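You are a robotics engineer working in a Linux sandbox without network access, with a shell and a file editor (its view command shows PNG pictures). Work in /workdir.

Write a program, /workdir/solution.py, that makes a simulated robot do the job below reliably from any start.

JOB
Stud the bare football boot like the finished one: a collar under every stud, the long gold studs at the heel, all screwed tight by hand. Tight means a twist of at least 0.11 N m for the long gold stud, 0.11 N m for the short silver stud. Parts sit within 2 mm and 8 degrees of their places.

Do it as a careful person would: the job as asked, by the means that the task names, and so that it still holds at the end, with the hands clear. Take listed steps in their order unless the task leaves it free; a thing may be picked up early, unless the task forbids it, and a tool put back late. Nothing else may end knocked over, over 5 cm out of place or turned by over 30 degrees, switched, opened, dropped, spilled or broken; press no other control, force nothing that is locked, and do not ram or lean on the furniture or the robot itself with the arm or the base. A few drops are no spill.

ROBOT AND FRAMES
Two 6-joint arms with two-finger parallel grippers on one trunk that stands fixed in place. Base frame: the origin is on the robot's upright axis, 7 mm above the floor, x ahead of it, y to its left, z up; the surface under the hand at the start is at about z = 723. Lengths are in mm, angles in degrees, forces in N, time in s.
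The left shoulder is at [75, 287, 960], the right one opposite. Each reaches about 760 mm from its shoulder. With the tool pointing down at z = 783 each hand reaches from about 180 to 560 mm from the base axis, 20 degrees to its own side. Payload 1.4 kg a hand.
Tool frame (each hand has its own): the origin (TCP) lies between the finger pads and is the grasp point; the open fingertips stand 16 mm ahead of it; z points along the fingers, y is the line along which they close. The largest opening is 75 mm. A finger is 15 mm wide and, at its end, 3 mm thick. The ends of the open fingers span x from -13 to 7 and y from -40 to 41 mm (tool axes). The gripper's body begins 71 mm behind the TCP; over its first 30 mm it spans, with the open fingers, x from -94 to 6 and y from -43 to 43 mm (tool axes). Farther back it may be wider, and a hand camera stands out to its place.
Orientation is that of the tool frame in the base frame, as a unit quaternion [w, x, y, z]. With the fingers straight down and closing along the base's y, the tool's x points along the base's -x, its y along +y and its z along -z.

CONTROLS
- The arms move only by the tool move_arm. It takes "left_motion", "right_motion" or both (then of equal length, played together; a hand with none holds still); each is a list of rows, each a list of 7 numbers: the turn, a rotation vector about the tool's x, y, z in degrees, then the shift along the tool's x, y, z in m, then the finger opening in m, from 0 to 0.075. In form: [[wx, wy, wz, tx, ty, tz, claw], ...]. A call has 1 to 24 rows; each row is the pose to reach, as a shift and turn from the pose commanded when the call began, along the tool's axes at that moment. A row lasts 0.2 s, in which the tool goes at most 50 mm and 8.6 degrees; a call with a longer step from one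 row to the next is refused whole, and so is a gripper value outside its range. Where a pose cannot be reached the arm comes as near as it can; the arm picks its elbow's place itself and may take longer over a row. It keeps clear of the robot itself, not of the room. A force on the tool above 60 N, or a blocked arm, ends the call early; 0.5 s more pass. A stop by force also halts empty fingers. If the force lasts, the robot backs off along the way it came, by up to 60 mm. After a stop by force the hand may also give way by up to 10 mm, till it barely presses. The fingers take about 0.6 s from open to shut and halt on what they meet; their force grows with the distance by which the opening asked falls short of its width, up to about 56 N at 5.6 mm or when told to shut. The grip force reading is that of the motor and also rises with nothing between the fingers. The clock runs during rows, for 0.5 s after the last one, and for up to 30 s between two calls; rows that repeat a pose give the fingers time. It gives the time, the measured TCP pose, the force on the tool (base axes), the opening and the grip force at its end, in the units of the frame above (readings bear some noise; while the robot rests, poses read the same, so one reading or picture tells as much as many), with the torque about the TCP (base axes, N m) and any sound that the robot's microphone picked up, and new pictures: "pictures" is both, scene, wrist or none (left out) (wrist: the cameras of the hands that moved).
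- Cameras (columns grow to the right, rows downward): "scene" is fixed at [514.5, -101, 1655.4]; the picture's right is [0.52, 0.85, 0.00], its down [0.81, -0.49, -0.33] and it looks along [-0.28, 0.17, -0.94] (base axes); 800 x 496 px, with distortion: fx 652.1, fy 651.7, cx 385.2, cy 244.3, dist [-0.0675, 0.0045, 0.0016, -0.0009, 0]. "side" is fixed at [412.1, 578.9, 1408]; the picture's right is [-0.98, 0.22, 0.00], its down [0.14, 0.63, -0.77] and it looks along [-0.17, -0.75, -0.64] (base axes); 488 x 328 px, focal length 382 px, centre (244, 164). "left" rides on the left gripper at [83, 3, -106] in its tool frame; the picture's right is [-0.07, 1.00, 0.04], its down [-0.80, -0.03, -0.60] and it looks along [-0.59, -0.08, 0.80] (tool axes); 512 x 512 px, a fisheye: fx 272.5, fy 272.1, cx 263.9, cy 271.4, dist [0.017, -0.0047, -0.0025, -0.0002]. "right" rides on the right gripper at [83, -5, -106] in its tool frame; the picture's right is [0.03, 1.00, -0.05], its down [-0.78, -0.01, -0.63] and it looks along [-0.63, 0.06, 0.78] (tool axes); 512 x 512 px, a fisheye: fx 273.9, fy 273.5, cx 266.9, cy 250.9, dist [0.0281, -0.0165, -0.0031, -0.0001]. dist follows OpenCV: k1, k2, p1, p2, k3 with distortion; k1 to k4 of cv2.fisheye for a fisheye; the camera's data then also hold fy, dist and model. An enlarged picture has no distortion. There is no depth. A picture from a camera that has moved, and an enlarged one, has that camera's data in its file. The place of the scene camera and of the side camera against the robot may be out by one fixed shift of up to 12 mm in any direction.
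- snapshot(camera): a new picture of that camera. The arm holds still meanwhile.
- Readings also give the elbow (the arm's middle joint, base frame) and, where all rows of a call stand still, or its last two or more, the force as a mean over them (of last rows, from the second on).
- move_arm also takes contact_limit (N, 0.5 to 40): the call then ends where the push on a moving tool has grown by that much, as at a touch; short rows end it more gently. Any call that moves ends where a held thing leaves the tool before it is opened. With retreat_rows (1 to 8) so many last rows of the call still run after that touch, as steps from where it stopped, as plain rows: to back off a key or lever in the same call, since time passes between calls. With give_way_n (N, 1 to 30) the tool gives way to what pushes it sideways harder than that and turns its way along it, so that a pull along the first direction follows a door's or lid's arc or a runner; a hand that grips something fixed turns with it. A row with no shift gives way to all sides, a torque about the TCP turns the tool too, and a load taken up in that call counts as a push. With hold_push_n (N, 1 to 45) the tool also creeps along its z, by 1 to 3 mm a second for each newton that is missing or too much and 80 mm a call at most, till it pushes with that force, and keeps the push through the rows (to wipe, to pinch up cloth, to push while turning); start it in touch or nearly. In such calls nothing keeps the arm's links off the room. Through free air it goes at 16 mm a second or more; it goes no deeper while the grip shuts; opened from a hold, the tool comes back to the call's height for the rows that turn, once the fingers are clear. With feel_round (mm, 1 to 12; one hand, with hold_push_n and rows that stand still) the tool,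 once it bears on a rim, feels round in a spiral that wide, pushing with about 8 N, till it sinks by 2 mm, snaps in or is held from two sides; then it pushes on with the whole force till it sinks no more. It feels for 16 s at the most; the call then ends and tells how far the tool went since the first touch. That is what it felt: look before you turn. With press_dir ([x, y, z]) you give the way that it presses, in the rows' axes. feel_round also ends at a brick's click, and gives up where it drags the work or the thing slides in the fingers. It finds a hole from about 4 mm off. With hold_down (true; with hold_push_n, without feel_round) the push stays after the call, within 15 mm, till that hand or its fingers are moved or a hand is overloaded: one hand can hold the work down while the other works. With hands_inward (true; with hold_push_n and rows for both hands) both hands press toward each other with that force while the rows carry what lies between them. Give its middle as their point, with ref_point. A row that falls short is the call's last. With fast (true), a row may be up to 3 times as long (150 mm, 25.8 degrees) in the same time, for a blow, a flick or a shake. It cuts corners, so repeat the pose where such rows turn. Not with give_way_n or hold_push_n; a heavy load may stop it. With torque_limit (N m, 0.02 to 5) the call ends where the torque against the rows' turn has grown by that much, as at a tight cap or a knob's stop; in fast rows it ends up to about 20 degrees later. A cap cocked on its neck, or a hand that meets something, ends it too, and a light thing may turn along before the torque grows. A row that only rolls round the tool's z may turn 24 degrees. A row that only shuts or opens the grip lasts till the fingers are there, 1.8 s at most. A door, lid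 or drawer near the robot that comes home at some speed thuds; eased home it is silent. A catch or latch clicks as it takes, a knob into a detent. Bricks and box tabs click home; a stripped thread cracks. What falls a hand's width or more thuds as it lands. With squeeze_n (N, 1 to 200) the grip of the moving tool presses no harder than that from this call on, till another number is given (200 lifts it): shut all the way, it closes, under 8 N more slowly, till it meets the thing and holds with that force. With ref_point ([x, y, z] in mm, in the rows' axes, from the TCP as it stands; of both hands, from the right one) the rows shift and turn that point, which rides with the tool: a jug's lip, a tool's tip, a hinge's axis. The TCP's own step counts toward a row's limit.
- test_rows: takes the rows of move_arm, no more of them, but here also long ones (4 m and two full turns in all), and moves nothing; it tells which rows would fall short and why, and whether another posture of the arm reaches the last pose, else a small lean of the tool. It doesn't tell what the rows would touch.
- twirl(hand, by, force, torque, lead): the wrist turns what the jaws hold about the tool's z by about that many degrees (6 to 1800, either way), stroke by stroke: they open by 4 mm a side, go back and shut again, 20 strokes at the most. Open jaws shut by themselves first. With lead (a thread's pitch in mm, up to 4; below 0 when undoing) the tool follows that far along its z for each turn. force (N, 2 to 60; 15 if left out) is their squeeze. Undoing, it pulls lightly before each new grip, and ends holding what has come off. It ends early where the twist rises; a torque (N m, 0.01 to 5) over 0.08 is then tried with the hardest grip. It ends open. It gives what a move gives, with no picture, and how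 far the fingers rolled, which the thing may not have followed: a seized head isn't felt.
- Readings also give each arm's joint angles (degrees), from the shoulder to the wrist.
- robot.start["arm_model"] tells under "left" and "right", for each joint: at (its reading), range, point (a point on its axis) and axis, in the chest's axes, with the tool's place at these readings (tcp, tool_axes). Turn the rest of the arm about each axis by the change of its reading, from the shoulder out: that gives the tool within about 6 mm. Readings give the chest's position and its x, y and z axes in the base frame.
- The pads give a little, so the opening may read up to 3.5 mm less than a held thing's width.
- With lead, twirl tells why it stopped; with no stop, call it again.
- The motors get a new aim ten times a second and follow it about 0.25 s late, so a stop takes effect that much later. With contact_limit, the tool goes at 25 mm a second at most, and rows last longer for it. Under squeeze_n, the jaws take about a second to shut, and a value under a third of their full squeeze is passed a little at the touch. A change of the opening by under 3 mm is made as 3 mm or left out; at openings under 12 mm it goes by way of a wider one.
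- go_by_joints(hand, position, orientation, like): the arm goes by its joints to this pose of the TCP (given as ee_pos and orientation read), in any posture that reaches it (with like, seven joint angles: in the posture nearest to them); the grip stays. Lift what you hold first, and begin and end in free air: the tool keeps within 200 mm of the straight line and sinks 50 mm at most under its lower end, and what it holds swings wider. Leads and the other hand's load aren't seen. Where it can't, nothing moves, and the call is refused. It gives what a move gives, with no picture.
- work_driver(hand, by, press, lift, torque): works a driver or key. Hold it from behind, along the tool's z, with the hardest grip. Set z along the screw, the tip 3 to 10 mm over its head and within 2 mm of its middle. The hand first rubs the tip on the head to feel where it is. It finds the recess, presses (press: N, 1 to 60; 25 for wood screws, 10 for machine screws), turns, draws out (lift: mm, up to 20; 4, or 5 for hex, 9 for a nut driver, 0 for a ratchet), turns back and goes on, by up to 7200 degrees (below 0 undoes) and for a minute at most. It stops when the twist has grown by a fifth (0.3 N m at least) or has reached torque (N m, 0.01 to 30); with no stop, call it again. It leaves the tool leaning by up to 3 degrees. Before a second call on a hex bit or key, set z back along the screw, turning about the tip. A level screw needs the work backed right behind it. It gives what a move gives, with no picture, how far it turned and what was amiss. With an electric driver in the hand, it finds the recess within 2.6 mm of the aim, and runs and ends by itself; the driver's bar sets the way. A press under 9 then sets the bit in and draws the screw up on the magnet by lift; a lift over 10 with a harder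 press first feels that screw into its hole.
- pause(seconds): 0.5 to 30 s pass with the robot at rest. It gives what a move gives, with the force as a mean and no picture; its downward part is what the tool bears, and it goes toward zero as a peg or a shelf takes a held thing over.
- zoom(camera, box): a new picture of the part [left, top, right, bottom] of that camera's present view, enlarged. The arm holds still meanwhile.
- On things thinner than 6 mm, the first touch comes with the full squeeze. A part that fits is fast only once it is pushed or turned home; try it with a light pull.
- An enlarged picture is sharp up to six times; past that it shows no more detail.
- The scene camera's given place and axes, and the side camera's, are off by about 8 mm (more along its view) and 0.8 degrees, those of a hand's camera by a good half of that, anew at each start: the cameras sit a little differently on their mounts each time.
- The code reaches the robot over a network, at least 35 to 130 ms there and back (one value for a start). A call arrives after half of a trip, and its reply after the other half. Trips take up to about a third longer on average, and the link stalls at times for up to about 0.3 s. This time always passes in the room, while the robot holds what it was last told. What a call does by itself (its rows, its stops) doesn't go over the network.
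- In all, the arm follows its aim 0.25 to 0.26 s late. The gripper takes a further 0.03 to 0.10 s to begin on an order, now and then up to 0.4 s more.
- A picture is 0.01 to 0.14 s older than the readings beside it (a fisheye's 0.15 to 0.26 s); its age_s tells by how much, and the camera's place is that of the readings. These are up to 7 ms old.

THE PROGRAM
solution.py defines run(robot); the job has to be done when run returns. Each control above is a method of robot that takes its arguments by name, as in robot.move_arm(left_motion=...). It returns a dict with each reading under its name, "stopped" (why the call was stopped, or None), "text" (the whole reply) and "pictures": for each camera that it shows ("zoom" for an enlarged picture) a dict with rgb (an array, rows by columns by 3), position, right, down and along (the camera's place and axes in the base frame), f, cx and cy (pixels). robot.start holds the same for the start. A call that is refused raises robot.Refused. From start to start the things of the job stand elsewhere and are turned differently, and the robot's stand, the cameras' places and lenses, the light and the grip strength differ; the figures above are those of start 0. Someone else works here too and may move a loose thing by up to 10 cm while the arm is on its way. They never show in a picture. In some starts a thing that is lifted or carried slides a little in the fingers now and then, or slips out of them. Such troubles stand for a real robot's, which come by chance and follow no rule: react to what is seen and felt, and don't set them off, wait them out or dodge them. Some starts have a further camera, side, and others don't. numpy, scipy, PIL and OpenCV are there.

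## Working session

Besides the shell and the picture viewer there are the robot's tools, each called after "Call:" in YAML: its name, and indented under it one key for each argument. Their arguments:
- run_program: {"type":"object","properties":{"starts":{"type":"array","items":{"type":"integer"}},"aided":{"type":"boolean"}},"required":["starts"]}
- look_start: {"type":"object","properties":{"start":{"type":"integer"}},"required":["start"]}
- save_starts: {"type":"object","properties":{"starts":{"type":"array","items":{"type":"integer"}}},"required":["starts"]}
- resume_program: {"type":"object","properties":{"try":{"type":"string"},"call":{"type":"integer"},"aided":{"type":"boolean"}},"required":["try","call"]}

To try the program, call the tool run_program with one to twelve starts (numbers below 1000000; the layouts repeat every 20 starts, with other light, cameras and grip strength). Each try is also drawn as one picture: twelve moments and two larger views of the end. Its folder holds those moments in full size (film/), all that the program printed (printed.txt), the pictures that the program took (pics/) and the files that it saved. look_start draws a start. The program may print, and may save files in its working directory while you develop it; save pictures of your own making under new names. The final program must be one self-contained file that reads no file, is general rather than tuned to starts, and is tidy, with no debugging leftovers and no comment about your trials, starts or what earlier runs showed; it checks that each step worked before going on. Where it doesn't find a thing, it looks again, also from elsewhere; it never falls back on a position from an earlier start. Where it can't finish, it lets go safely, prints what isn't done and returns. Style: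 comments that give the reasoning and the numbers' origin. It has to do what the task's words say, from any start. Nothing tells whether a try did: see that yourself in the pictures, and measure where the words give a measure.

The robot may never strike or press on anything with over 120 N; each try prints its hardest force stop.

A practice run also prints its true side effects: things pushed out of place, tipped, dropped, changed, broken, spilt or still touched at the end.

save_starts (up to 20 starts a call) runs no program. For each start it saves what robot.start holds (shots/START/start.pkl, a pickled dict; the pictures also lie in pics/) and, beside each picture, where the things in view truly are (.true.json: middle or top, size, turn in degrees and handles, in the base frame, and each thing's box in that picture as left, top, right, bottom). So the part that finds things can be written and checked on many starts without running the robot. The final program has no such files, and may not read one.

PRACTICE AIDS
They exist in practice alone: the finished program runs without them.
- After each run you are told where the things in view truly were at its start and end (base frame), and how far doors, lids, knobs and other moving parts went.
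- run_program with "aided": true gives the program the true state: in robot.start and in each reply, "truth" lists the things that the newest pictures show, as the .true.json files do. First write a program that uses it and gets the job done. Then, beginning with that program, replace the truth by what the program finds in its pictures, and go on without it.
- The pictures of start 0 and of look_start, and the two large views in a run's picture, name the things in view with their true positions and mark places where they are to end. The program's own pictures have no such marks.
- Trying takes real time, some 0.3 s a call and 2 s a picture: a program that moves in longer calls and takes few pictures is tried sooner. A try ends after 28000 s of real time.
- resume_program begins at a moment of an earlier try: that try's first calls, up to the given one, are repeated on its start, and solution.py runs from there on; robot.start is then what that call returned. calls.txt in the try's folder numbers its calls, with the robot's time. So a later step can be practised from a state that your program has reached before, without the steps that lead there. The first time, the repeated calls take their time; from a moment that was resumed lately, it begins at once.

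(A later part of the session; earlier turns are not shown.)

Call:
run_program:
  starts: [82,86,93,101,104,107,109,117,118,119,88,96]
  aided: true

```text
start 82: the program ran to its end; ended at 2733 s after 1901 calls; force stops 0; side effects: none; picture: runs/042_start82/film.png
truly, at the start (base frame, mm): stud collar middle [321.0, 116.0, 746.0], turned -101.0 degrees; stud collar middle [310.0, 63.0, 746.0], turned -101.0 degrees; stud collar middle [299.0, 11.0, 746.0], turned -101.0 degrees; stud collar middle [373.0, 105.0, 746.0], turned -101.0 degrees; stud collar middle [363.0, 53.0, 746.0], turned -101.0 degrees; stud collar middle [352.0, 0.0, 746.0], turned -101.0 degrees; long gold stud middle [261.0, -97.0, 741.0], turned 56.0 degrees; long gold stud middle [340.0, -226.0, 741.0], turned -31.0 degrees; short silver stud middle [278.0, -26.0, 741.0], turned -114.0 degrees; short silver stud middle [289.0, -153.0, 750.0], turned -101.0 degrees; short silver stud middle [226.0, -218.0, 741.0], turned 53.0 degrees; short silver stud middle [226.0, -269.0, 741.0], turned -100.0 degrees; bare football boot middle [443.0, -182.0, 813.0], turned -101.0 degrees; finished football boot middle [503.0, 119.0, 824.0], turned -101.0 degrees; boot work board middle [400.0, -24.0, 737.0], turned -101.0 degrees
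truly, at the end (base frame, mm): stud collar middle [483.0, -91.0, 891.0], turned -148.0 degrees; stud collar middle [454.0, -259.0, 891.0], turned -161.0 degrees; stud collar middle [403.0, -249.0, 891.0], turned -146.0 degrees; stud collar middle [410.0, -201.0, 891.0], turned -141.0 degrees; stud collar middle [442.0, -83.0, 891.0], turned -126.0 degrees; stud collar middle [466.0, -213.0, 891.0], turned -145.0 degrees; long gold stud middle [483.0, -91.0, 899.0], turned -139.0 degrees; long gold stud middle [442.0, -83.0, 899.0], turned -125.0 degrees; short silver stud middle [454.0, -260.0, 897.0], turned -134.0 degrees; short silver stud middle [467.0, -213.0, 897.0], turned -38.0 degrees; short silver stud middle [410.0, -201.0, 897.0], turned -139.0 degrees; short silver stud middle [403.0, -249.0, 897.0], turned -161.0 degrees; bare football boot middle [444.0, -179.0, 813.0], turned -101.0 degrees
far heel: long gold stud on its collar, twisted with 0.35 N m
near heel: long gold stud on its collar, twisted with 0.33 N m
far middle: short silver stud on its collar, twisted with 0.37 N m
far toe: short silver stud on its collar, twisted with 0.34 N m
near middle: short silver stud on its collar, twisted with 0.33 N m
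near toe: a short silver stud is no longer where it was seen
near toe: short silver stud on its collar, twisted with 0.41 N m
All six studs are on their collars and tight.

start 86: the program ran to its end; ended at 4129 s after 3033 calls; force stops 0; side effects: none; picture: runs/042_start86/film.png
truly, at the start (base frame, mm): stud collar middle [422.0, 165.0, 746.0], turned -81.0 degrees; stud collar middle [431.0, 111.0, 746.0], turned -81.0 degrees; stud collar middle [439.0, 57.0, 746.0], turned -81.0 degrees; stud collar middle [476.0, 174.0, 746.0], turned -81.0 degrees; stud collar middle [484.0, 120.0, 746.0], turned -81.0 degrees; stud collar middle [493.0, 66.0, 746.0], turned -81.0 degrees; long gold stud middle [513.0, -22.0, 741.0], turned 36.0 degrees; long gold stud middle [586.0, -248.0, 741.0], turned -124.0 degrees; short silver stud middle [378.0, 61.0, 732.0], turned 61.0 degrees; short silver stud middle [525.0, -104.0, 741.0], turned -163.0 degrees; short silver stud middle [539.0, -155.0, 741.0], turned 140.0 degrees; short silver stud middle [548.0, -261.0, 741.0], turned -68.0 degrees; finished football boot middle [595.0, 234.0, 826.0], turned -81.0 degrees; boot work board middle [548.0, 60.0, 737.0], turned -81.0 degrees; bare football boot middle [645.0, -75.0, 814.0], turned -81.0 degrees
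truly, at the end (base frame, mm): stud collar middle [649.0, 27.0, 894.0], turned -100.0 degrees; stud collar middle [607.0, 21.0, 894.0], turned -99.0 degrees; stud collar middle [617.0, -104.0, 894.0], turned -100.0 degrees; stud collar middle [676.0, -95.0, 894.0], turned -117.0 degrees; stud collar middle [627.0, -152.0, 894.0], turned -122.0 degrees; stud collar middle [681.0, -144.0, 894.0], turned -100.0 degrees; long gold stud middle [607.0, 21.0, 902.0], turned -142.0 degrees; long gold stud middle [649.0, 27.0, 902.0], turned -168.0 degrees; short silver stud middle [676.0, -95.0, 899.0], turned -162.0 degrees; short silver stud middle [617.0, -104.0, 900.0], turned -149.0 degrees; short silver stud middle [681.0, -144.0, 899.0], turned -164.0 degrees; short silver stud middle [628.0, -152.0, 900.0], turned -169.0 degrees
far heel: long gold stud on its collar, twisted with 0.31 N m
far middle: short silver stud on its collar, twisted with 0.30 N m
far toe: short silver stud on its collar, twisted with 0.31 N m
near heel: long gold stud on its collar, twisted with 0.28 N m
near middle: the right hand has lost its hold
near middle: short silver stud on its collar, twisted with 0.33 N m
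near toe: no hand can get at a short silver stud
near toe: short silver stud on its collar, twisted with 0.30 N m
All six studs are on their collars and tight.

start 93: the program ran to its end; ended at 3674 s after 2762 calls; force stops 0; side effects: none; picture: runs/042_start93/film.png
truly, at the start (base frame, mm): stud collar middle [424.0, 139.0, 751.0], turned -85.0 degrees; stud collar middle [429.0, 88.0, 751.0], turned -85.0 degrees; stud collar middle [434.0, 38.0, 751.0], turned -85.0 degrees; stud collar middle [475.0, 144.0, 751.0], turned -85.0 degrees; stud collar middle [480.0, 93.0, 751.0], turned -85.0 degrees; stud collar middle [484.0, 42.0, 751.0], turned -85.0 degrees; long gold stud middle [532.0, -35.0, 747.0], turned -141.0 degrees; long gold stud middle [436.0, -188.0, 747.0], turned 85.0 degrees; short silver stud middle [387.0, -133.0, 738.0], turned -141.0 degrees; short silver stud middle [495.0, -124.0, 747.0], turned -85.0 degrees; short silver stud middle [450.0, -165.0, 752.0], turned -130.0 degrees; short silver stud middle [440.0, -223.0, 747.0], turned -7.0 degrees; finished football boot middle [590.0, 192.0, 825.0], turned -85.0 degrees; bare football boot middle [617.0, -99.0, 815.0], turned -85.0 degrees; boot work board middle [535.0, 33.0, 743.0], turned -85.0 degrees
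truly, at the end (base frame, mm): stud collar middle [589.0, -123.0, 889.0], turned -132.0 degrees; stud collar middle [627.0, -3.0, 889.0], turned -102.0 degrees; stud collar middle [646.0, -164.0, 889.0], turned -130.0 degrees; stud collar middle [595.0, -169.0, 889.0], turned -86.0 degrees; stud collar middle [645.0, -118.0, 889.0], turned -114.0 degrees; stud collar middle [588.0, -6.0, 889.0], turned -83.0 degrees; long gold stud middle [588.0, -6.0, 897.0], turned 42.0 degrees; long gold stud middle [627.0, -3.0, 897.0], turned 3.0 degrees; short silver stud middle [645.0, -118.0, 894.0], turned 22.0 degrees; short silver stud middle [596.0, -168.0, 894.0], turned -33.0 degrees; short silver stud middle [646.0, -164.0, 894.0], turned 148.0 degrees; short silver stud middle [589.0, -123.0, 894.0], turned 4.0 degrees
near toe: a collar could not be lined up with its socket
far heel: long gold stud on its collar, twisted with 0.21 N m
far middle: short silver stud on its collar, twisted with 0.28 N m
far toe: short silver stud on its collar, twisted with 0.24 N m
near heel: the fingers did not get hold of a long gold stud
near heel: long gold stud on its collar, twisted with 0.21 N m
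near middle: short silver stud on its collar, twisted with 0.23 N m
near toe: the thread of a short silver stud does not catch
near toe: short silver stud on its collar, twisted with 0.25 N m
All six studs are on their collars and tight.

start 101: the program ran to its end; ended at 2947 s after 2011 calls; force stops 0; side effects: none; picture: runs/042_start101/film.png
truly, at the start (base frame, mm): stud collar middle [301.0, 141.0, 743.0], turned -92.0 degrees; stud collar middle [299.0, 90.0, 743.0], turned -92.0 degrees; stud collar middle [297.0, 38.0, 743.0], turned -92.0 degrees; stud collar middle [353.0, 140.0, 743.0], turned -92.0 degrees; stud collar middle [351.0, 88.0, 743.0], turned -92.0 degrees; stud collar middle [349.0, 36.0, 743.0], turned -92.0 degrees; long gold stud middle [235.0, 11.0, 731.0], turned 57.0 degrees; long gold stud middle [352.0, -238.0, 739.0], turned -55.0 degrees; short silver stud middle [351.0, -25.0, 739.0], turned -52.0 degrees; short silver stud middle [355.0, -157.0, 739.0], turned 37.0 degrees; short silver stud middle [278.0, -132.0, 739.0], turned -71.0 degrees; short silver stud middle [333.0, -325.0, 731.0], turned 79.0 degrees; bare football boot middle [464.0, -124.0, 809.0], turned -92.0 degrees; finished football boot middle [475.0, 173.0, 819.0], turned -92.0 degrees; boot work board middle [398.0, 20.0, 735.0], turned -92.0 degrees
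truly, at the end (base frame, mm): stud collar middle [435.0, -193.0, 884.0], turned -143.0 degrees; stud collar middle [490.0, -150.0, 884.0], turned -139.0 degrees; stud collar middle [447.0, -29.0, 884.0], turned -114.0 degrees; stud collar middle [488.0, -31.0, 884.0], turned -134.0 degrees; stud collar middle [435.0, -147.0, 884.0], turned -131.0 degrees; stud collar middle [485.0, -196.0, 884.0], turned -137.0 degrees; long gold stud middle [488.0, -30.0, 892.0], turned -36.0 degrees; long gold stud middle [448.0, -29.0, 892.0], turned -30.0 degrees; short silver stud middle [434.0, -147.0, 889.0], turned -34.0 degrees; short silver stud middle [486.0, -196.0, 889.0], turned -62.0 degrees; short silver stud middle [435.0, -194.0, 889.0], turned -35.0 degrees; short silver stud middle [491.0, -149.0, 889.0], turned -28.0 degrees; bare football boot middle [464.0, -121.0, 809.0], turned -93.0 degrees
far heel: a long gold stud is no longer where it was seen
far heel: long gold stud on its collar, twisted with 0.41 N m
near heel: long gold stud on its collar, twisted with 0.33 N m
far middle: short silver stud on its collar, twisted with 0.40 N m
far toe: short silver stud on its collar, twisted with 0.33 N m
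near middle: short silver stud on its collar, twisted with 0.38 N m
near toe: short silver stud on its collar, twisted with 0.41 N m
All six studs are on their collars and tight.

start 104: the program ran to its end; ended at 3012 s after 2028 calls; force stops 0; side effects: none; picture: runs/042_start104/film.png
truly, at the start (base frame, mm): stud collar middle [398.0, 39.0, 742.0], turned -99.0 degrees; stud collar middle [390.0, -11.0, 742.0], turned -99.0 degrees; stud collar middle [383.0, -62.0, 742.0], turned -99.0 degrees; stud collar middle [449.0, 32.0, 742.0], turned -99.0 degrees; stud collar middle [441.0, -19.0, 742.0], turned -144.0 degrees; stud collar middle [433.0, -70.0, 742.0], turned -99.0 degrees; long gold stud middle [447.0, -182.0, 738.0], turned -9.0 degrees; long gold stud middle [395.0, -296.0, 738.0], turned -15.0 degrees; short silver stud middle [331.0, -134.0, 732.0], turned -128.0 degrees; short silver stud middle [412.0, -260.0, 738.0], turned -125.0 degrees; short silver stud middle [341.0, -273.0, 738.0], turned 155.0 degrees; short silver stud middle [421.0, -380.0, 738.0], turned 111.0 degrees; bare football boot middle [529.0, -240.0, 807.0], turned -99.0 degrees; boot work board middle [480.0, -91.0, 734.0], turned -99.0 degrees; finished football boot middle [572.0, 51.0, 818.0], turned -99.0 degrees
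truly, at the end (base frame, mm): stud collar middle [490.0, -303.0, 881.0], turned -145.0 degrees; stud collar middle [561.0, -149.0, 881.0], turned -106.0 degrees; stud collar middle [540.0, -312.0, 881.0], turned -142.0 degrees; stud collar middle [550.0, -266.0, 881.0], turned -139.0 degrees; stud collar middle [495.0, -257.0, 881.0], turned 180.0 degrees; stud collar middle [521.0, -142.0, 881.0], turned -98.0 degrees; long gold stud middle [561.0, -149.0, 889.0], turned 165.0 degrees; long gold stud middle [521.0, -142.0, 889.0], turned 172.0 degrees; short silver stud middle [495.0, -257.0, 887.0], turned 174.0 degrees; short silver stud middle [541.0, -311.0, 887.0], turned -179.0 degrees; short silver stud middle [491.0, -304.0, 887.0], turned 178.0 degrees; short silver stud middle [551.0, -266.0, 887.0], turned -158.0 degrees
far heel: long gold stud on its collar, twisted with 0.34 N m
far middle: short silver stud on its collar, twisted with 0.35 N m
near heel: long gold stud on its collar, twisted with 0.36 N m
far toe: short silver stud on its collar, twisted with 0.38 N m
near middle: short silver stud on its collar, twisted with 0.35 N m
near toe: short silver stud on its collar, twisted with 0.35 N m
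All six studs are on their collars and tight.

start 107: the program ran to its end; ended at 3233 s after 2210 calls; force stops 0; side effects: none; picture: runs/042_start107/film.png
truly, at the start (base frame, mm): stud collar middle [315.0, 115.0, 751.0], turned -82.0 degrees; stud collar middle [323.0, 62.0, 751.0], turned -82.0 degrees; stud collar middle [330.0, 9.0, 751.0], turned -82.0 degrees; stud collar middle [368.0, 123.0, 751.0], turned -82.0 degrees; stud collar middle [376.0, 70.0, 751.0], turned -82.0 degrees; stud collar middle [383.0, 17.0, 751.0], turned -82.0 degrees; long gold stud middle [395.0, -105.0, 747.0], turned 38.0 degrees; long gold stud middle [453.0, -228.0, 747.0], turned 67.0 degrees; short silver stud middle [271.0, -46.0, 738.0], turned 2.0 degrees; short silver stud middle [342.0, -132.0, 747.0], turned 155.0 degrees; short silver stud middle [402.0, -170.0, 747.0], turned 42.0 degrees; short silver stud middle [464.0, -286.0, 747.0], turned -164.0 degrees; finished football boot middle [486.0, 179.0, 829.0], turned -82.0 degrees; bare football boot middle [529.0, -125.0, 818.0], turned -82.0 degrees; boot work board middle [437.0, 10.0, 743.0], turned -82.0 degrees
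truly, at the end (base frame, mm): stud collar middle [568.0, -192.0, 896.0], turned -127.0 degrees; stud collar middle [497.0, -30.0, 896.0], turned -100.0 degrees; stud collar middle [538.0, -23.0, 896.0], turned -101.0 degrees; stud collar middle [507.0, -152.0, 896.0], turned -124.0 degrees; stud collar middle [564.0, -144.0, 896.0], turned -128.0 degrees; stud collar middle [517.0, -200.0, 896.0], turned -126.0 degrees; long gold stud middle [497.0, -30.0, 904.0], turned -91.0 degrees; long gold stud middle [538.0, -23.0, 904.0], turned -91.0 degrees; short silver stud middle [565.0, -143.0, 902.0], turned -139.0 degrees; short silver stud middle [507.0, -152.0, 902.0], turned -120.0 degrees; short silver stud middle [517.0, -199.0, 902.0], turned -96.0 degrees; short silver stud middle [569.0, -191.0, 902.0], turned -121.0 degrees
far heel: long gold stud on its collar, twisted with 0.36 N m
far middle: short silver stud on its collar, twisted with 0.39 N m
far toe: short silver stud on its collar, twisted with 0.32 N m
near heel: long gold stud on its collar, twisted with 0.37 N m
near middle: short silver stud on its collar, twisted with 0.35 N m
near toe: short silver stud on its collar, twisted with 0.35 N m
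All six studs are on their collars and tight.

start 109: the program ran to its end; ended at 2740 s after 1758 calls; force stops 0; side effects: none; picture: runs/042_start109/film.png
truly, at the start (base frame, mm): stud collar middle [293.0, 12.0, 754.0], turned 53.0 degrees; stud collar middle [287.0, -42.0, 754.0], turned -96.0 degrees; stud collar middle [281.0, -96.0, 754.0], turned -96.0 degrees; stud collar middle [347.0, 6.0, 754.0], turned -96.0 degrees; stud collar middle [341.0, -48.0, 754.0], turned -96.0 degrees; stud collar middle [335.0, -102.0, 754.0], turned -96.0 degrees; long gold stud middle [331.0, -224.0, 750.0], turned 17.0 degrees; long gold stud middle [317.0, -380.0, 750.0], turned 140.0 degrees; short silver stud middle [282.0, -134.0, 750.0], turned 140.0 degrees; short silver stud middle [353.0, -278.0, 750.0], turned 86.0 degrees; short silver stud middle [238.0, -306.0, 750.0], turned 132.0 degrees; short silver stud middle [302.0, -414.0, 750.0], turned -64.0 degrees; bare football boot middle [442.0, -278.0, 822.0], turned -96.0 degrees; boot work board middle [385.0, -122.0, 746.0], turned -96.0 degrees; finished football boot middle [477.0, 31.0, 833.0], turned -96.0 degrees
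truly, at the end (base frame, mm): stud collar middle [459.0, -355.0, 901.0], turned -8.0 degrees; stud collar middle [431.0, -178.0, 901.0], turned -123.0 degrees; stud collar middle [406.0, -349.0, 901.0], turned -148.0 degrees; stud collar middle [468.0, -307.0, 901.0], turned -144.0 degrees; stud collar middle [409.0, -300.0, 901.0], turned -143.0 degrees; stud collar middle [473.0, -183.0, 901.0], turned -116.0 degrees; long gold stud middle [473.0, -183.0, 909.0], turned 138.0 degrees; long gold stud middle [431.0, -178.0, 909.0], turned 149.0 degrees; short silver stud middle [406.0, -349.0, 907.0], turned -152.0 degrees; short silver stud middle [409.0, -300.0, 907.0], turned 152.0 degrees; short silver stud middle [467.0, -307.0, 907.0], turned 158.0 degrees; short silver stud middle [459.0, -355.0, 907.0], turned 155.0 degrees; bare football boot middle [441.0, -275.0, 822.0], turned -97.0 degrees
far heel: long gold stud on its collar, twisted with 0.35 N m
far middle: short silver stud on its collar, twisted with 0.36 N m
far toe: short silver stud on its collar, twisted with 0.35 N m
near heel: long gold stud on its collar, twisted with 0.35 N m
near toe: short silver stud on its collar, twisted with 0.33 N m
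near middle: short silver stud on its collar, twisted with 0.35 N m
All six studs are on their collars and tight.

start 117: the program ran to its end; ended at 3200 s after 2138 calls; force stops 0; side effects: none; picture: runs/042_start117/film.png
truly, at the start (base frame, mm): stud collar middle [283.0, 211.0, 754.0], turned -81.0 degrees; stud collar middle [292.0, 159.0, 754.0], turned -81.0 degrees; stud collar middle [300.0, 108.0, 754.0], turned -81.0 degrees; stud collar middle [335.0, 220.0, 754.0], turned -81.0 degrees; stud collar middle [344.0, 168.0, 754.0], turned -81.0 degrees; stud collar middle [352.0, 116.0, 754.0], turned -81.0 degrees; long gold stud middle [315.0, 10.0, 749.0], turned 11.0 degrees; long gold stud middle [438.0, -154.0, 749.0], turned -152.0 degrees; short silver stud middle [248.0, 44.0, 741.0], turned 12.0 degrees; short silver stud middle [348.0, -46.0, 757.0], turned -69.0 degrees; short silver stud middle [386.0, -65.0, 749.0], turned -128.0 degrees; short silver stud middle [463.0, -222.0, 741.0], turned -123.0 degrees; finished football boot middle [449.0, 278.0, 831.0], turned -81.0 degrees; boot work board middle [405.0, 110.0, 745.0], turned -81.0 degrees; bare football boot middle [499.0, -19.0, 820.0], turned -81.0 degrees
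truly, at the end (base frame, mm): stud collar middle [531.0, -38.0, 896.0], turned -115.0 degrees; stud collar middle [485.0, -94.0, 896.0], turned -117.0 degrees; stud collar middle [462.0, 72.0, 896.0], turned -76.0 degrees; stud collar middle [536.0, -86.0, 896.0], turned -115.0 degrees; stud collar middle [503.0, 80.0, 896.0], turned -111.0 degrees; stud collar middle [473.0, -47.0, 896.0], turned -82.0 degrees; long gold stud middle [462.0, 73.0, 904.0], turned -124.0 degrees; long gold stud middle [503.0, 80.0, 904.0], turned -128.0 degrees; short silver stud middle [474.0, -47.0, 902.0], turned -179.0 degrees; short silver stud middle [531.0, -38.0, 902.0], turned 28.0 degrees; short silver stud middle [485.0, -94.0, 902.0], turned 146.0 degrees; short silver stud middle [536.0, -85.0, 902.0], turned -135.0 degrees; finished football boot middle [449.0, 280.0, 831.0], turned -80.0 degrees; boot work board middle [404.0, 112.0, 745.0], turned -80.0 degrees; bare football boot middle [498.0, -15.0, 820.0], turned -80.0 degrees
far heel: long gold stud on its collar, twisted with 0.29 N m
near heel: long gold stud on its collar, twisted with 0.28 N m
far middle: short silver stud on its collar, twisted with 0.29 N m
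far toe: short silver stud on its collar, twisted with 0.30 N m
near middle: short silver stud on its collar, twisted with 0.32 N m
near toe: short silver stud on its collar, twisted with 0.26 N m
All six studs are on their collars and tight.

start 118: the program ran to its end; ended at 2669 s after 1853 calls; force stops 0; side effects: none; picture: runs/042_start118/film.png
truly, at the start (base frame, mm): stud collar middle [380.0, 116.0, 749.0], turned -87.0 degrees; stud collar middle [383.0, 64.0, 749.0], turned -87.0 degrees; stud collar middle [386.0, 12.0, 749.0], turned -87.0 degrees; stud collar middle [432.0, 118.0, 749.0], turned -87.0 degrees; stud collar middle [435.0, 67.0, 749.0], turned -87.0 degrees; stud collar middle [437.0, 15.0, 749.0], turned -87.0 degrees; long gold stud middle [326.0, -82.0, 736.0], turned -3.0 degrees; long gold stud middle [420.0, -231.0, 755.0], turned 115.0 degrees; short silver stud middle [404.0, -13.0, 745.0], turned 143.0 degrees; short silver stud middle [416.0, -144.0, 753.0], turned 104.0 degrees; short silver stud middle [363.0, -178.0, 745.0], turned 165.0 degrees; short silver stud middle [508.0, -272.0, 745.0], turned 128.0 degrees; finished football boot middle [551.0, 162.0, 825.0], turned -87.0 degrees; bare football boot middle [566.0, -134.0, 814.0], turned -87.0 degrees; boot work board middle [488.0, 3.0, 741.0], turned -87.0 degrees
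truly, at the end (base frame, mm): stud collar middle [596.0, -206.0, 889.0], turned 47.0 degrees; stud collar middle [543.0, -43.0, 889.0], turned -133.0 degrees; stud collar middle [584.0, -40.0, 889.0], turned -106.0 degrees; stud collar middle [541.0, -161.0, 889.0], turned -91.0 degrees; stud collar middle [597.0, -159.0, 889.0], turned 50.0 degrees; stud collar middle [545.0, -208.0, 889.0], turned -133.0 degrees; long gold stud middle [584.0, -40.0, 897.0], turned -45.0 degrees; long gold stud middle [543.0, -42.0, 897.0], turned 159.0 degrees; short silver stud middle [541.0, -161.0, 895.0], turned 139.0 degrees; short silver stud middle [597.0, -158.0, 895.0], turned 127.0 degrees; short silver stud middle [597.0, -205.0, 895.0], turned 118.0 degrees; short silver stud middle [546.0, -208.0, 895.0], turned 124.0 degrees
far heel: long gold stud on its collar, twisted with 0.33 N m
far middle: short silver stud on its collar, twisted with 0.34 N m
far toe: short silver stud on its collar, twisted with 0.36 N m
near heel: long gold stud on its collar, twisted with 0.36 N m
near middle: short silver stud on its collar, twisted with 0.36 N m
near toe: short silver stud on its collar, twisted with 0.38 N m
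All six studs are on their collars and tight.

start 119: the program ran to its end; ended at 3446 s after 2565 calls; force stops 0; side effects: none; picture: runs/042_start119/film.png
truly, at the start (base frame, mm): stud collar middle [374.0, 179.0, 750.0], turned -77.0 degrees; stud collar middle [387.0, 126.0, 750.0], turned -77.0 degrees; stud collar middle [399.0, 74.0, 750.0], turned -77.0 degrees; stud collar middle [427.0, 191.0, 750.0], turned -77.0 degrees; stud collar middle [439.0, 139.0, 750.0], turned -77.0 degrees; stud collar middle [452.0, 86.0, 750.0], turned -77.0 degrees; long gold stud middle [512.0, -6.0, 746.0], turned -6.0 degrees; long gold stud middle [523.0, -126.0, 746.0], turned -167.0 degrees; short silver stud middle [414.0, -55.0, 746.0], turned -153.0 degrees; short silver stud middle [489.0, -83.0, 746.0], turned 23.0 degrees; short silver stud middle [543.0, -80.0, 746.0], turned 176.0 degrees; short silver stud middle [498.0, -265.0, 737.0], turned -134.0 degrees; finished football boot middle [540.0, 259.0, 829.0], turned -77.0 degrees; boot work board middle [506.0, 84.0, 742.0], turned -77.0 degrees; bare football boot middle [612.0, -42.0, 818.0], turned -77.0 degrees
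truly, at the end (base frame, mm): stud collar middle [569.0, 48.0, 896.0], turned -97.0 degrees; stud collar middle [648.0, -61.0, 896.0], turned -121.0 degrees; stud collar middle [604.0, -121.0, 896.0], turned -32.0 degrees; stud collar middle [610.0, 58.0, 896.0], turned -75.0 degrees; stud collar middle [590.0, -74.0, 896.0], turned -77.0 degrees; stud collar middle [657.0, -108.0, 896.0], turned 153.0 degrees; long gold stud middle [569.0, 48.0, 905.0], turned 101.0 degrees; long gold stud middle [610.0, 58.0, 905.0], turned 100.0 degrees; short silver stud middle [647.0, -60.0, 902.0], turned 79.0 degrees; short silver stud middle [590.0, -74.0, 902.0], turned 99.0 degrees; short silver stud middle [604.0, -121.0, 902.0], turned 76.0 degrees; short silver stud middle [656.0, -108.0, 902.0], turned 180.0 degrees
far heel: a collar does not go over its bush
far middle: a collar does not go over its bush
far heel: long gold stud on its collar, twisted with 0.33 N m
far middle: short silver stud on its collar, twisted with 0.34 N m
far toe: the thread of a short silver stud does not catch
far toe: short silver stud on its collar, twisted with 0.30 N m
near heel: long gold stud on its collar, twisted with 0.29 N m
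near middle: short silver stud on its collar, twisted with 0.29 N m
near toe: short silver stud on its collar, twisted with 0.29 N m
All six studs are on their collars and tight.

start 88: the program ran to its end; ended at 2798 s after 1877 calls; force stops 0; side effects: none; picture: runs/042_start88/film.png
truly, at the start (base frame, mm): stud collar middle [280.0, 140.0, 748.0], turned -83.0 degrees; stud collar middle [287.0, 87.0, 748.0], turned -83.0 degrees; stud collar middle [294.0, 33.0, 748.0], turned 134.0 degrees; stud collar middle [334.0, 147.0, 748.0], turned -83.0 degrees; stud collar middle [340.0, 94.0, 748.0], turned -83.0 degrees; stud collar middle [347.0, 40.0, 748.0], turned -83.0 degrees; long gold stud middle [307.0, -70.0, 744.0], turned 23.0 degrees; long gold stud middle [373.0, -180.0, 744.0], turned 145.0 degrees; short silver stud middle [246.0, -31.0, 735.0], turned -50.0 degrees; short silver stud middle [305.0, -114.0, 744.0], turned -141.0 degrees; short silver stud middle [308.0, -159.0, 744.0], turned -44.0 degrees; short silver stud middle [296.0, -238.0, 744.0], turned 83.0 degrees; finished football boot middle [453.0, 202.0, 827.0], turned -83.0 degrees; bare football boot middle [492.0, -104.0, 815.0], turned -83.0 degrees; boot work board middle [400.0, 32.0, 739.0], turned -83.0 degrees
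truly, at the end (base frame, mm): stud collar middle [473.0, -180.0, 894.0], turned -135.0 degrees; stud collar middle [458.0, -8.0, 894.0], turned -128.0 degrees; stud collar middle [522.0, -125.0, 894.0], turned 96.0 degrees; stud collar middle [500.0, -4.0, 894.0], turned -108.0 degrees; stud collar middle [464.0, -132.0, 894.0], turned -124.0 degrees; stud collar middle [525.0, -174.0, 894.0], turned -96.0 degrees; long gold stud middle [458.0, -8.0, 902.0], turned 10.0 degrees; long gold stud middle [500.0, -3.0, 902.0], turned 41.0 degrees; short silver stud middle [473.0, -180.0, 899.0], turned 29.0 degrees; short silver stud middle [525.0, -173.0, 899.0], turned 38.0 degrees; short silver stud middle [464.0, -131.0, 899.0], turned 36.0 degrees; short silver stud middle [523.0, -125.0, 899.0], turned 44.0 degrees; finished football boot middle [453.0, 203.0, 827.0], turned -83.0 degrees
far heel: long gold stud on its collar, twisted with 0.34 N m
far middle: short silver stud on its collar, twisted with 0.33 N m
near heel: long gold stud on its collar, twisted with 0.39 N m
far toe: short silver stud on its collar, twisted with 0.36 N m
near middle: short silver stud on its collar, twisted with 0.35 N m
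near toe: short silver stud on its collar, twisted with 0.34 N m
All six studs are on their collars and tight.

start 96: the program ran to its end; ended at 3160 s after 2275 calls; force stops 0; side effects: none; picture: runs/042_start96/film.png
truly, at the start (base frame, mm): stud collar middle [312.0, 250.0, 749.0], turned -84.0 degrees; stud collar middle [318.0, 196.0, 749.0], turned -84.0 degrees; stud collar middle [324.0, 143.0, 749.0], turned -84.0 degrees; stud collar middle [366.0, 256.0, 749.0], turned -84.0 degrees; stud collar middle [372.0, 202.0, 749.0], turned -84.0 degrees; stud collar middle [377.0, 149.0, 749.0], turned -84.0 degrees; long gold stud middle [402.0, 14.0, 745.0], turned 79.0 degrees; long gold stud middle [340.0, -52.0, 745.0], turned -150.0 degrees; short silver stud middle [299.0, 103.0, 745.0], turned -3.0 degrees; short silver stud middle [324.0, -12.0, 745.0], turned 37.0 degrees; short silver stud middle [409.0, -43.0, 745.0], turned 101.0 degrees; short silver stud middle [412.0, -156.0, 745.0], turned -30.0 degrees; finished football boot middle [486.0, 308.0, 828.0], turned -84.0 degrees; bare football boot middle [520.0, 2.0, 817.0], turned -84.0 degrees; boot work board middle [431.0, 140.0, 741.0], turned -84.0 degrees
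truly, at the end (base frame, mm): stud collar middle [530.0, 101.0, 895.0], turned -113.0 degrees; stud collar middle [554.0, -70.0, 895.0], turned -130.0 degrees; stud collar middle [493.0, -27.0, 895.0], turned -85.0 degrees; stud collar middle [502.0, -74.0, 895.0], turned -126.0 degrees; stud collar middle [552.0, -20.0, 895.0], turned -130.0 degrees; stud collar middle [488.0, 97.0, 895.0], turned -112.0 degrees; long gold stud middle [530.0, 102.0, 903.0], turned 69.0 degrees; long gold stud middle [488.0, 97.0, 903.0], turned 4.0 degrees; short silver stud middle [551.0, -20.0, 901.0], turned 38.0 degrees; short silver stud middle [554.0, -69.0, 901.0], turned 55.0 degrees; short silver stud middle [493.0, -26.0, 901.0], turned 67.0 degrees; short silver stud middle [501.0, -74.0, 901.0], turned 42.0 degrees; finished football boot middle [485.0, 310.0, 828.0], turned -84.0 degrees; boot work board middle [430.0, 141.0, 741.0], turned -84.0 degrees; bare football boot middle [519.0, 5.0, 817.0], turned -84.0 degrees
far heel: long gold stud on its collar, twisted with 0.33 N m
near heel: long gold stud on its collar, twisted with 0.34 N m
far middle: short silver stud on its collar, twisted with 0.33 N m
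far toe: short silver stud on its collar, twisted with 0.34 N m
near middle: short silver stud on its collar, twisted with 0.34 N m
near toe: short silver stud on its collar, twisted with 0.33 N m
All six studs are on their collars and tight.
```

```bash
cd /workdir && cat dev/tight.py && timeout 300 dev/py dev/tight.py 042 | tail -15; grep -n "SETBACK\|trouble\|BALK" runs/042_*/trace.txt | cut -c1-170
```

```text
import sys,re,glob,pickle,numpy as np
for d in sorted(sum((glob.glob(f'/workdir/runs/{a}*') for a in sys.argv[1:]),[])):
    log=pickle.load(open(d+'/log.pkl','rb'));hold=None;out=[]
    for l in open(d+'/trace.txt'):
        w=l.split()
        if len(w)<2 or not w[0].startswith('['): continue
        try: k=int(w[0][1:-1]);v=[np.array(x.split(),float) for x in re.findall(r'\[([-\d. e]*)\]',l)]
        except: v=[]
        if w[1]=='stroke': hand,n,hold=w[2],w[3],float(w[4]);fr=[];cc=0;zs=[]
        elif hold is None: continue
        elif w[1]=='settle': se=v[1]
        elif w[1]=='fitted' and 'collar' not in l: fr.append(v[3][0])
        elif w[1]=='closed' and 'height' in l: k0=k;cc+=float(w[2])>14.4;zs.append(se[2])
        elif w[1] in('tighten','BALK'):
            g=[log[j][2][hand+'_grip_width'] for j in range(k0,k+1) if hand+'_grip_width' in log[j][2]]
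            m=[log[j][2][hand+'_moment'][2] for j in range(k0,k+1) if hand+'_grip_width' in log[j][2]]
            out.append(f"{hand[0]}{hold:.0f}:{'X' if w[1]=='BALK' else w[2][1:]} f{np.median(fr[-3:]):.1f} e{se[0]:.1f}/{se[2]:.1f}"+(f' C{cc}' if cc else '')+(f' {g[-7:]} {m[-7:]}' if w[1]=='BALK' else ''))
    print(d[-2:],' | '.join(out))
01 r42:.41 f0.8 e-0.4/-1.0 | r36:.33 f-0.6 e-0.1/0.0 | r42:.40 f0.5 e-0.8/0.6 | r42:.33 f-0.2 e0.3/0.8 | r42:.38 f-0.6 e0.3/-0.1 | r42:.41 f-0.5 e-0.5/-0.5
04 r42:.34 f0.8 e0.7/-0.6 | r42:.35 f-0.3 e0.0/0.6 | r42:.36 f0.0 e0.9/0.4 | r42:.38 f0.1 e0.1/-0.2 | r42:.35 f-0.8 e-0.1/-0.7 | r42:.35 f-1.0 e-0.3/0.2
07 r42:.36 f-0.4 e0.7/-0.0 | r48:.39 f-0.1 e-0.2/-0.5 | r42:.32 f0.3 e0.2/0.8 | r42:.37 f0.3 e-0.1/-0.6 | r42:.35 f0.1 e-0.2/0.6 | r42:.35 f0.3 e-0.4/0.3
09 r42:.35 f-0.0 e0.0/-0.3 | r42:.36 f-0.5 e0.1/0.2 | r42:.35 f-0.5 e-0.9/-0.2 | r36:.35 f-1.3 e-0.3/0.4 | r42:.33 f-0.6 e-0.2/0.2 | r42:.35 f-0.2 e-0.2/0.3
17 r42:.29 f0.5 e-0.2/-0.1 | r48:.28 f0.7 e0.1/-0.2 | r42:.29 f-0.6 e0.4/-0.5 C1 | r42:.30 f-0.2 e0.1/1.0 | l42:.32 f-0.9 e-0.7/-0.3 C1 | l42:.26 f-1.4 e-0.1/0.7
18 r42:.33 f-0.0 e0.7/-0.1 | r60:.34 f-0.4 e0.3/-0.1 | r54:.36 f0.8 e0.5/-0.1 | r54:.36 f1.0 e0.0/0.4 | r42:.36 f0.4 e0.1/1.0 | r42:.38 f0.4 e0.3/0.1
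19 r60:.33 f0.6 e0.1/0.4 | r54:.34 f-0.1 e-0.9/-0.5 | r48:.30 f-0.6 e0.3/-0.3 | r48:.29 f0.8 e0.4/-0.2 | r60:.29 f0.1 e-0.0/-0.7 | r60:.29 f0.4 e0.3/-0.5
82 r42:.35 f1.3 e-0.5/-0.9 | r36:.33 f-0.9 e0.1/-0.7 | r42:.37 f-0.0 e-0.4/-0.6 | r42:.34 f-1.0 e0.5/0.7 | r42:.33 f-1.6 e0.3/0.1 | r42:.41 f-0.8 e0.5/0.0
86 r60:.31 f-0.1 e0.3/0.8 C1 | r60:.30 f-1.9 e0.4/0.4 | r60:.31 f-0.5 e-0.8/-0.7 | r54:.28 f-0.4 e0.2/0.1 C1 | r42:X f0.1 e0.4/-1.1 [11.7, 30.8, 30.8, 30.8, 30.8, 30.8, 0.0] [-0.03, 0.0, -0.03, -0.07, -0.01, 0.07, -0.01] | r42:.33 f-0.3 e-0.1/-0.5 | r42:.30 f-0.2 e-0.2/-0.8
88 r42:.34 f0.8 e-0.4/-0.7 | r42:.33 f-0.0 e0.1/-0.1 | l42:.39 f0.2 e-0.8/-0.1 | r42:.36 f-0.1 e0.4/0.2 | r42:.35 f-0.3 e0.3/0.0 | r36:.34 f-0.6 e-1.0/-0.4
93 r54:.21 f-0.5 e0.7/-0.3 C1 | r48:.28 f-1.4 e0.3/-0.8 | r48:.24 f-1.3 e-0.1/-0.9 | r48:.21 f-0.3 e-0.9/0.5 | r54:.23 f0.7 e-0.3/-0.4 | r48:.25 f0.6 e0.1/0.2 C1
96 r48:.33 f0.6 e0.5/1.0 | r42:.34 f0.6 e0.4/-0.7 | l42:.33 f-1.0 e-0.3/-0.1 | r48:.34 f0.1 e0.2/0.0 | r42:.34 f0.4 e-0.1/0.3 | r42:.33 f-0.4 e0.2/-0.4
runs/042_start101/trace.txt:210:[358] SETBACK a long gold stud is no longer where it was seen
runs/042_start119/trace.txt:72:[113]   trouble a collar does not go over its bush
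runs/042_start119/trace.txt:73:[115] SETBACK a collar does not go over its bush
runs/042_start119/trace.txt:145:[228]   trouble a collar does not go over its bush
runs/042_start119/trace.txt:146:[230] SETBACK a collar does not go over its bush
runs/042_start119/trace.txt:783:[1287]   trouble the thread of a short silver stud does not catch
runs/042_start119/trace.txt:784:[1288] SETBACK the thread of a short silver stud does not catch
runs/042_start82/trace.txt:833:[1639] SETBACK a short silver stud is no longer where it was seen
runs/042_start86/trace.txt:1262:[2246] BALK [ 14.3   49.82  52.63  38.73  64.96 -30.22] ["right joints allow a turn about the tool's z of: [150.0, -80.0]", 'stopped in ro
runs/042_start86/trace.txt:1263:[2246] SETBACK the right hand has lost its hold
runs/042_start86/trace.txt:1440:[2622] SETBACK no hand can get at a short silver stud
runs/042_start93/trace.txt:229:[413]   trouble a collar could not be lined up with its socket
runs/042_start93/trace.txt:230:[415] SETBACK a collar could not be lined up with its socket
runs/042_start93/trace.txt:874:[1622] SETBACK the fingers did not get hold of a long gold stud
runs/042_start93/trace.txt:1312:[2468]   trouble the thread of a short silver stud does not catch
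runs/042_start93/trace.txt:1313:[2469] SETBACK the thread of a short silver stud does not catch
```

View /workdir/runs/042_start119/film.png

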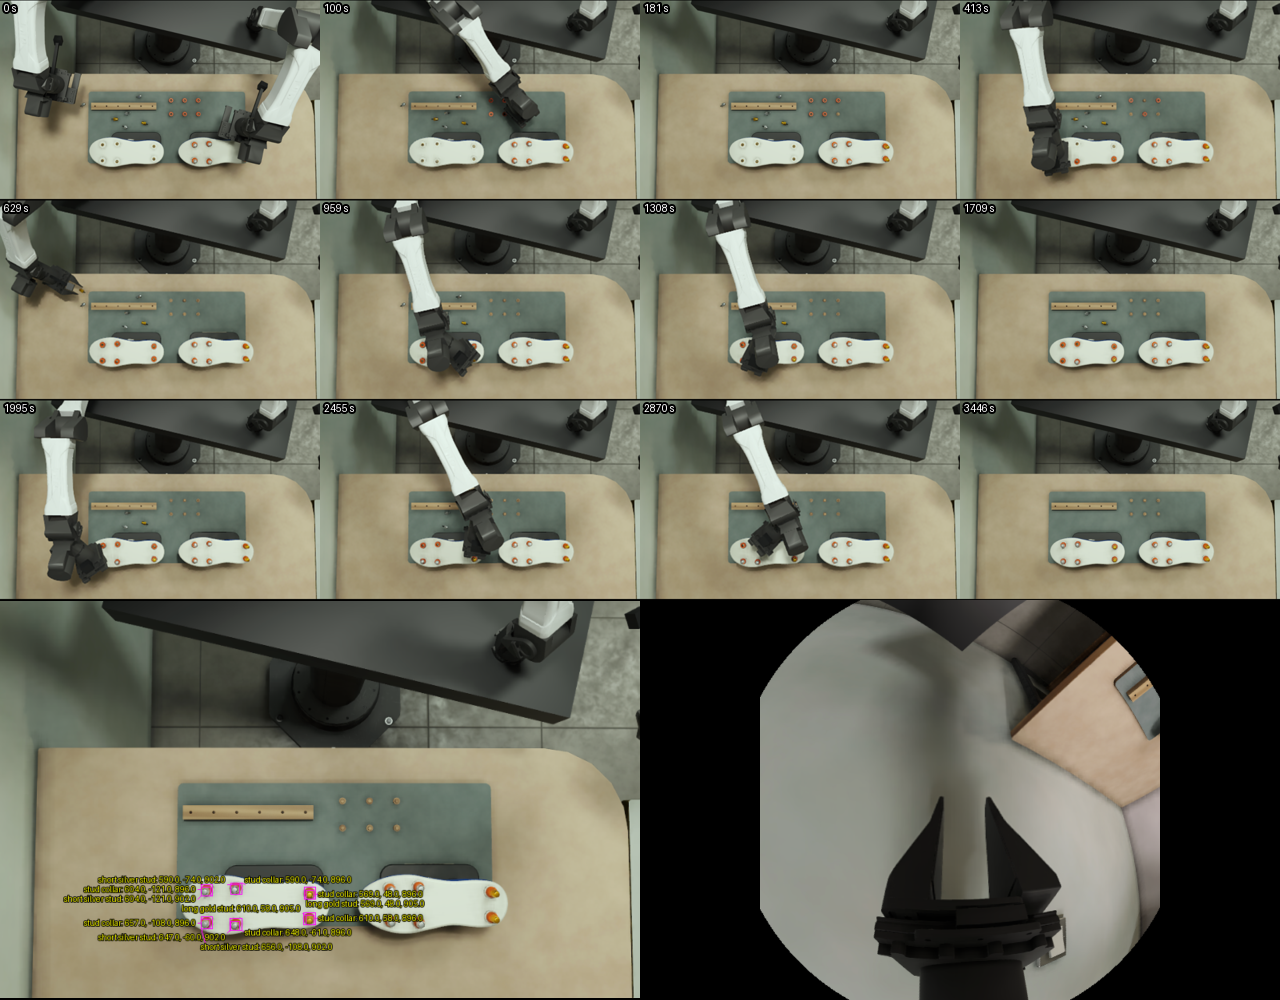

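```bash
cd /workdir && dev/tr 042_start119 60 260 settle | dev/sq | cut -c1-150 | head -120
```

```text
[64] look 6 missing 0 [1.75 -2.73 -.07] boot [-.76 -.22 -.06]
[71] closed 16.98 24.10 [-.34 -.39 .48 .12 .17 .7]
[73] bring 0 collar hold 41.95 run 5 corner [-.85 . 5.37]
[77] look 9 missing -6 [.21 -2.13 -1.62] boot [-.31 .09 -.13]
[78] held [38.05 10.79] [.92 .05 .4 -.19 .18] gap 16.98
[78] off [-2.07 .68 34.58]
[81] look 8 missing -6 [-.23 .11 -.38] boot [-.25 .09 -.16]
[82] held [31.6 9.1 -8.97] [.63 .02 .43 -.26 .39] gap 16.98
[82] off [-.92 .63 3.39]
[85] look 8 missing -6 [-.06 -.03 -.04] boot [-.26 .23 -.2]
[86] held [33.75 10.37] [.9 .01 .38 -.2 .29] gap 16.98
[86] off [.2 .06 4.3]
[87] down [-1. .02 -.87]
[87] slid [-1. .03 -.86] 4.20
[88] slid [3.17 -.01 1.18] 6.21
[89] slid [5.62 -.02 1.47] 6.48
[92] look 8 missing -6 [-.03 .13 .12] boot [-.26 .26 -.2]
[93] held [34.9 10.88] [.12 .02 .02 .06 -.17] gap 16.68
[93] off [6.8 -.61 10.64]
[96] look 8 missing -6 [.05 -.09 -.14] boot [-.22 .21 -.18]
[97] held [30.7 3.53 -8.54] [.27 .03 .01 -.08 -.33] gap 16.68
[97] off [-.33 .26 2.13]
[98] down [-1.39 .85 -.72]
[98] slid [-1.39 .84 -.71] 4.37
[99] slid [1.71 .85 .61] 5.66
[100] slid [3.84 .86 .78] 5.81
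[103] look 8 missing -6 [.13 .15 .44] boot [-.19 .28 -.19]
[104] held [34.55 10.2] [-.06 -.01 .03 -.09 .23] gap 16.68
[104] off [4.91 1.62 10.65]
[108] look 8 missing -6 [-.09 .02 -.02] boot [-.15 .26 -.16]
[109] held [34.05 11.05] [-.13 -.01 .04 -.12 .26] gap 16.68
[109] off [-.56 .12 4.62]
[110] down [-1.79 -.6 -.19]
[110] slid [-1.8 -.58 -.18] 4.85
[111] slid [1.74 -.6 .9] 5.90
[112] slid [3.72 -.63 1.33] 6.32
[113] trouble a collar does not go over its bush
[115] SETBACK a collar does not go over its bush
[115] STEP 0 collar time 170.70
[138] found scene long gold stud [-14.94 -88.36 6.05] [-.34 -.94 .] 58.10
[138] found scene short silver stud [-88.78 -330.44 -2.66] [-.54 .84 .01] 49.85
[138] found scene short silver stud [-54.32 -158.44 6.03] [.16 -.99 -.] 49.80
[138] found scene long gold stud [-32.09 -205.45 6.] [.01 1. -.02] 42.60
[138] found scene short silver stud [-1.21 -163.73 6.04] [.26 .96 .01] 36.45
[138] found scene short silver stud [-51.67 118.64 13.65] [-.02 -.08 1.] 24.30
[138] bring 0 collar hold 42.16 run 5 corner [-1.9 . 5.02]
[142] look 9 missing -8 [-1.56 2.41 -1.14] boot [-.57 -.3 -.14]
[143] held [38.2 9.52] [-.86 . -.29 -.04 -.02] gap 15.89
[143] off [-4.57 4.28 34.06]
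[146] look 8 missing -6 [2.19 -2.37 -.53] boot [-1.03 .41 .03]
[147] held [33.55 9.65] [-.91 .02 -.28 .06 -.04] gap 15.89
[147] off [1.16 -3.91 5.87]
[155] look 8 missing -6 [-.02 -.56 .2] boot [-.54 .46 .07]
[156] held [32.2 9.94] [-.92 .01 -.29 .03 -.03] gap 15.89
[156] off [-.55 -.05 4.79]
[157] down [-1.75 -.12 -.68]
[157] slid [-1.75 -.08 -.67] 4.57
[158] slid [1.56 -.1 -1.81] 3.42
[162] look 8 missing -6 [-.16 -.28 -.09] boot [-.24 .52 .04]
[163] fitted collar 45.45 [-.08 .1 -.35] [.15 -.1] free [-.22 .08 -.34]
[163] STEP 1 collar time 224.20
[163] grasp right collar [-104.55 67.5 10.] cost 6.02 gap 33 yaw 40.00 tilt 38.00 True
[167] look 7 missing -2 [-1. 1.01 .34] boot [-.31 .03 .24]
[168] examine collar 59.85 [-.04 .04 -.02] [. . 1.] [.01 . 1.]
[171] look 7 missing -2 [-.58 .01 -.27] boot [-.35 -.13 .28]
[175] look 6 missing -2 [.93 -2.91 .25] boot [-.67 .15 .37]
[186] closed 16.98 24.30 [-.64 -.69 .47 .55 .37 .42]
[188] bring 1 collar hold 38.07 run 5 corner [-1.41 . 5.25]
[192] look 7 missing -2 [.21 -1.92 -.89] boot [-.11 -.1 .14]
[193] held [45.2 10.96] [.53 . -.16 -.34 .19] gap 16.98
[193] off [-3.43 -.53 33.99]
[196] look 7 missing -2 [.34 .33 .53] boot [.04 -.19 .12]
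[197] held [43.35 10.41 -9.26] [.17 .04 -.1 -.29 .25] gap 16.98
[197] off [-.32 .53 3.99]
[200] look 7 missing -2 [.06 .06 .02] boot [.09 -.1 .1]
[201] held [44.35 12.24 -10.33] [.38 . -.14 -.36 .26] gap 16.98
[201] off [.45 -.03 4.49]
[202] down [-.64 -.07 -.32]
[202] slid [-.64 -.07 -.31] 5.13
[203] slid [2.71 -.09 1.02] 6.43
[204] slid [5.05 -.11 1.46] 6.85
[207] look 7 missing -2 [.13 .13 .04] boot [.14 -.06 .09]
[208] held [43.8 12.49] [-.02 .01 .03 .13 .07] gap 16.68
[208] off [6.11 -.67 10.29]
[211] look 7 missing -2 [.05 .17 -.05] boot [.14 .07 .12]
[212] held [43.8 10.79] [-.15 .01 .04 .05 .17] gap 16.68
[212] off [-.13 -.02 4.28]
[213] down [-1.15 .68 -.36]
[213] slid [-1.15 .68 -.35] 5.02
[214] slid [1.95 .68 .75] 6.10
[215] slid [4.61 .69 1.47] 6.81
[218] look 7 missing -2 [.13 -.04 -.03] boot [.21 .04 .12]
[219] held [43.3 12.83] [.12 .01 .03 -.06 .17] gap 16.98
[219] off [5.55 1.35 10.26]
[223] look 7 missing -2 [.09 .03 .03] boot [.21 .06 .09]
[224] held [44.5 12.11] [.12 . .03 -.18 .2] gap 16.98
[224] off [.15 .19 4.84]
[225] down [-.9 -.54 -.57]
[225] slid [-.91 -.53 -.56] 4.81
[226] slid [2.45 -.58 .76] 6.11
[227] slid [5.85 -.62 1.18] 6.50
[228] trouble a collar does not go over its bush
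[230] SETBACK a collar does not go over its bush
[230] STEP 1 collar time 304.00
[252] found scene long gold stud [-14.91 -88.42 6.04] [-.35 -.94 .] 55.10
[252] found scene short silver stud [-88.78 -330.42 -2.66] [-.54 .84 .01] 50.35
[252] found scene short silver stud [-54.29 -158.46 6.03] [.15 -.99 .] 49.45
[252] found scene long gold stud [-32.06 -205.49 6.] [.01 1. -.02] 41.95
[252] found scene short silver stud [-1.25 -163.75 6.05] [.27 .96 .01] 39.40
[252] found scene short silver stud [-121.1 -110.23 6.03] [-.23 .97 .02] 31.75
[252] bring 1 collar hold 38.71 run 7 corner [-1.72 .03 5.36]
[256] look 7 missing -2 [-.87 2.74 -.91] boot [-.73 -.51 -.08]
[257] held [42.95 12.96] [.06 . .01 -.04 .22] gap 16.68
[257] off [-4.1 3.65 32.94]
[260] look 7 missing -2 [.55 -2.84 -.51] boot [-.96 1.31 .09]
```

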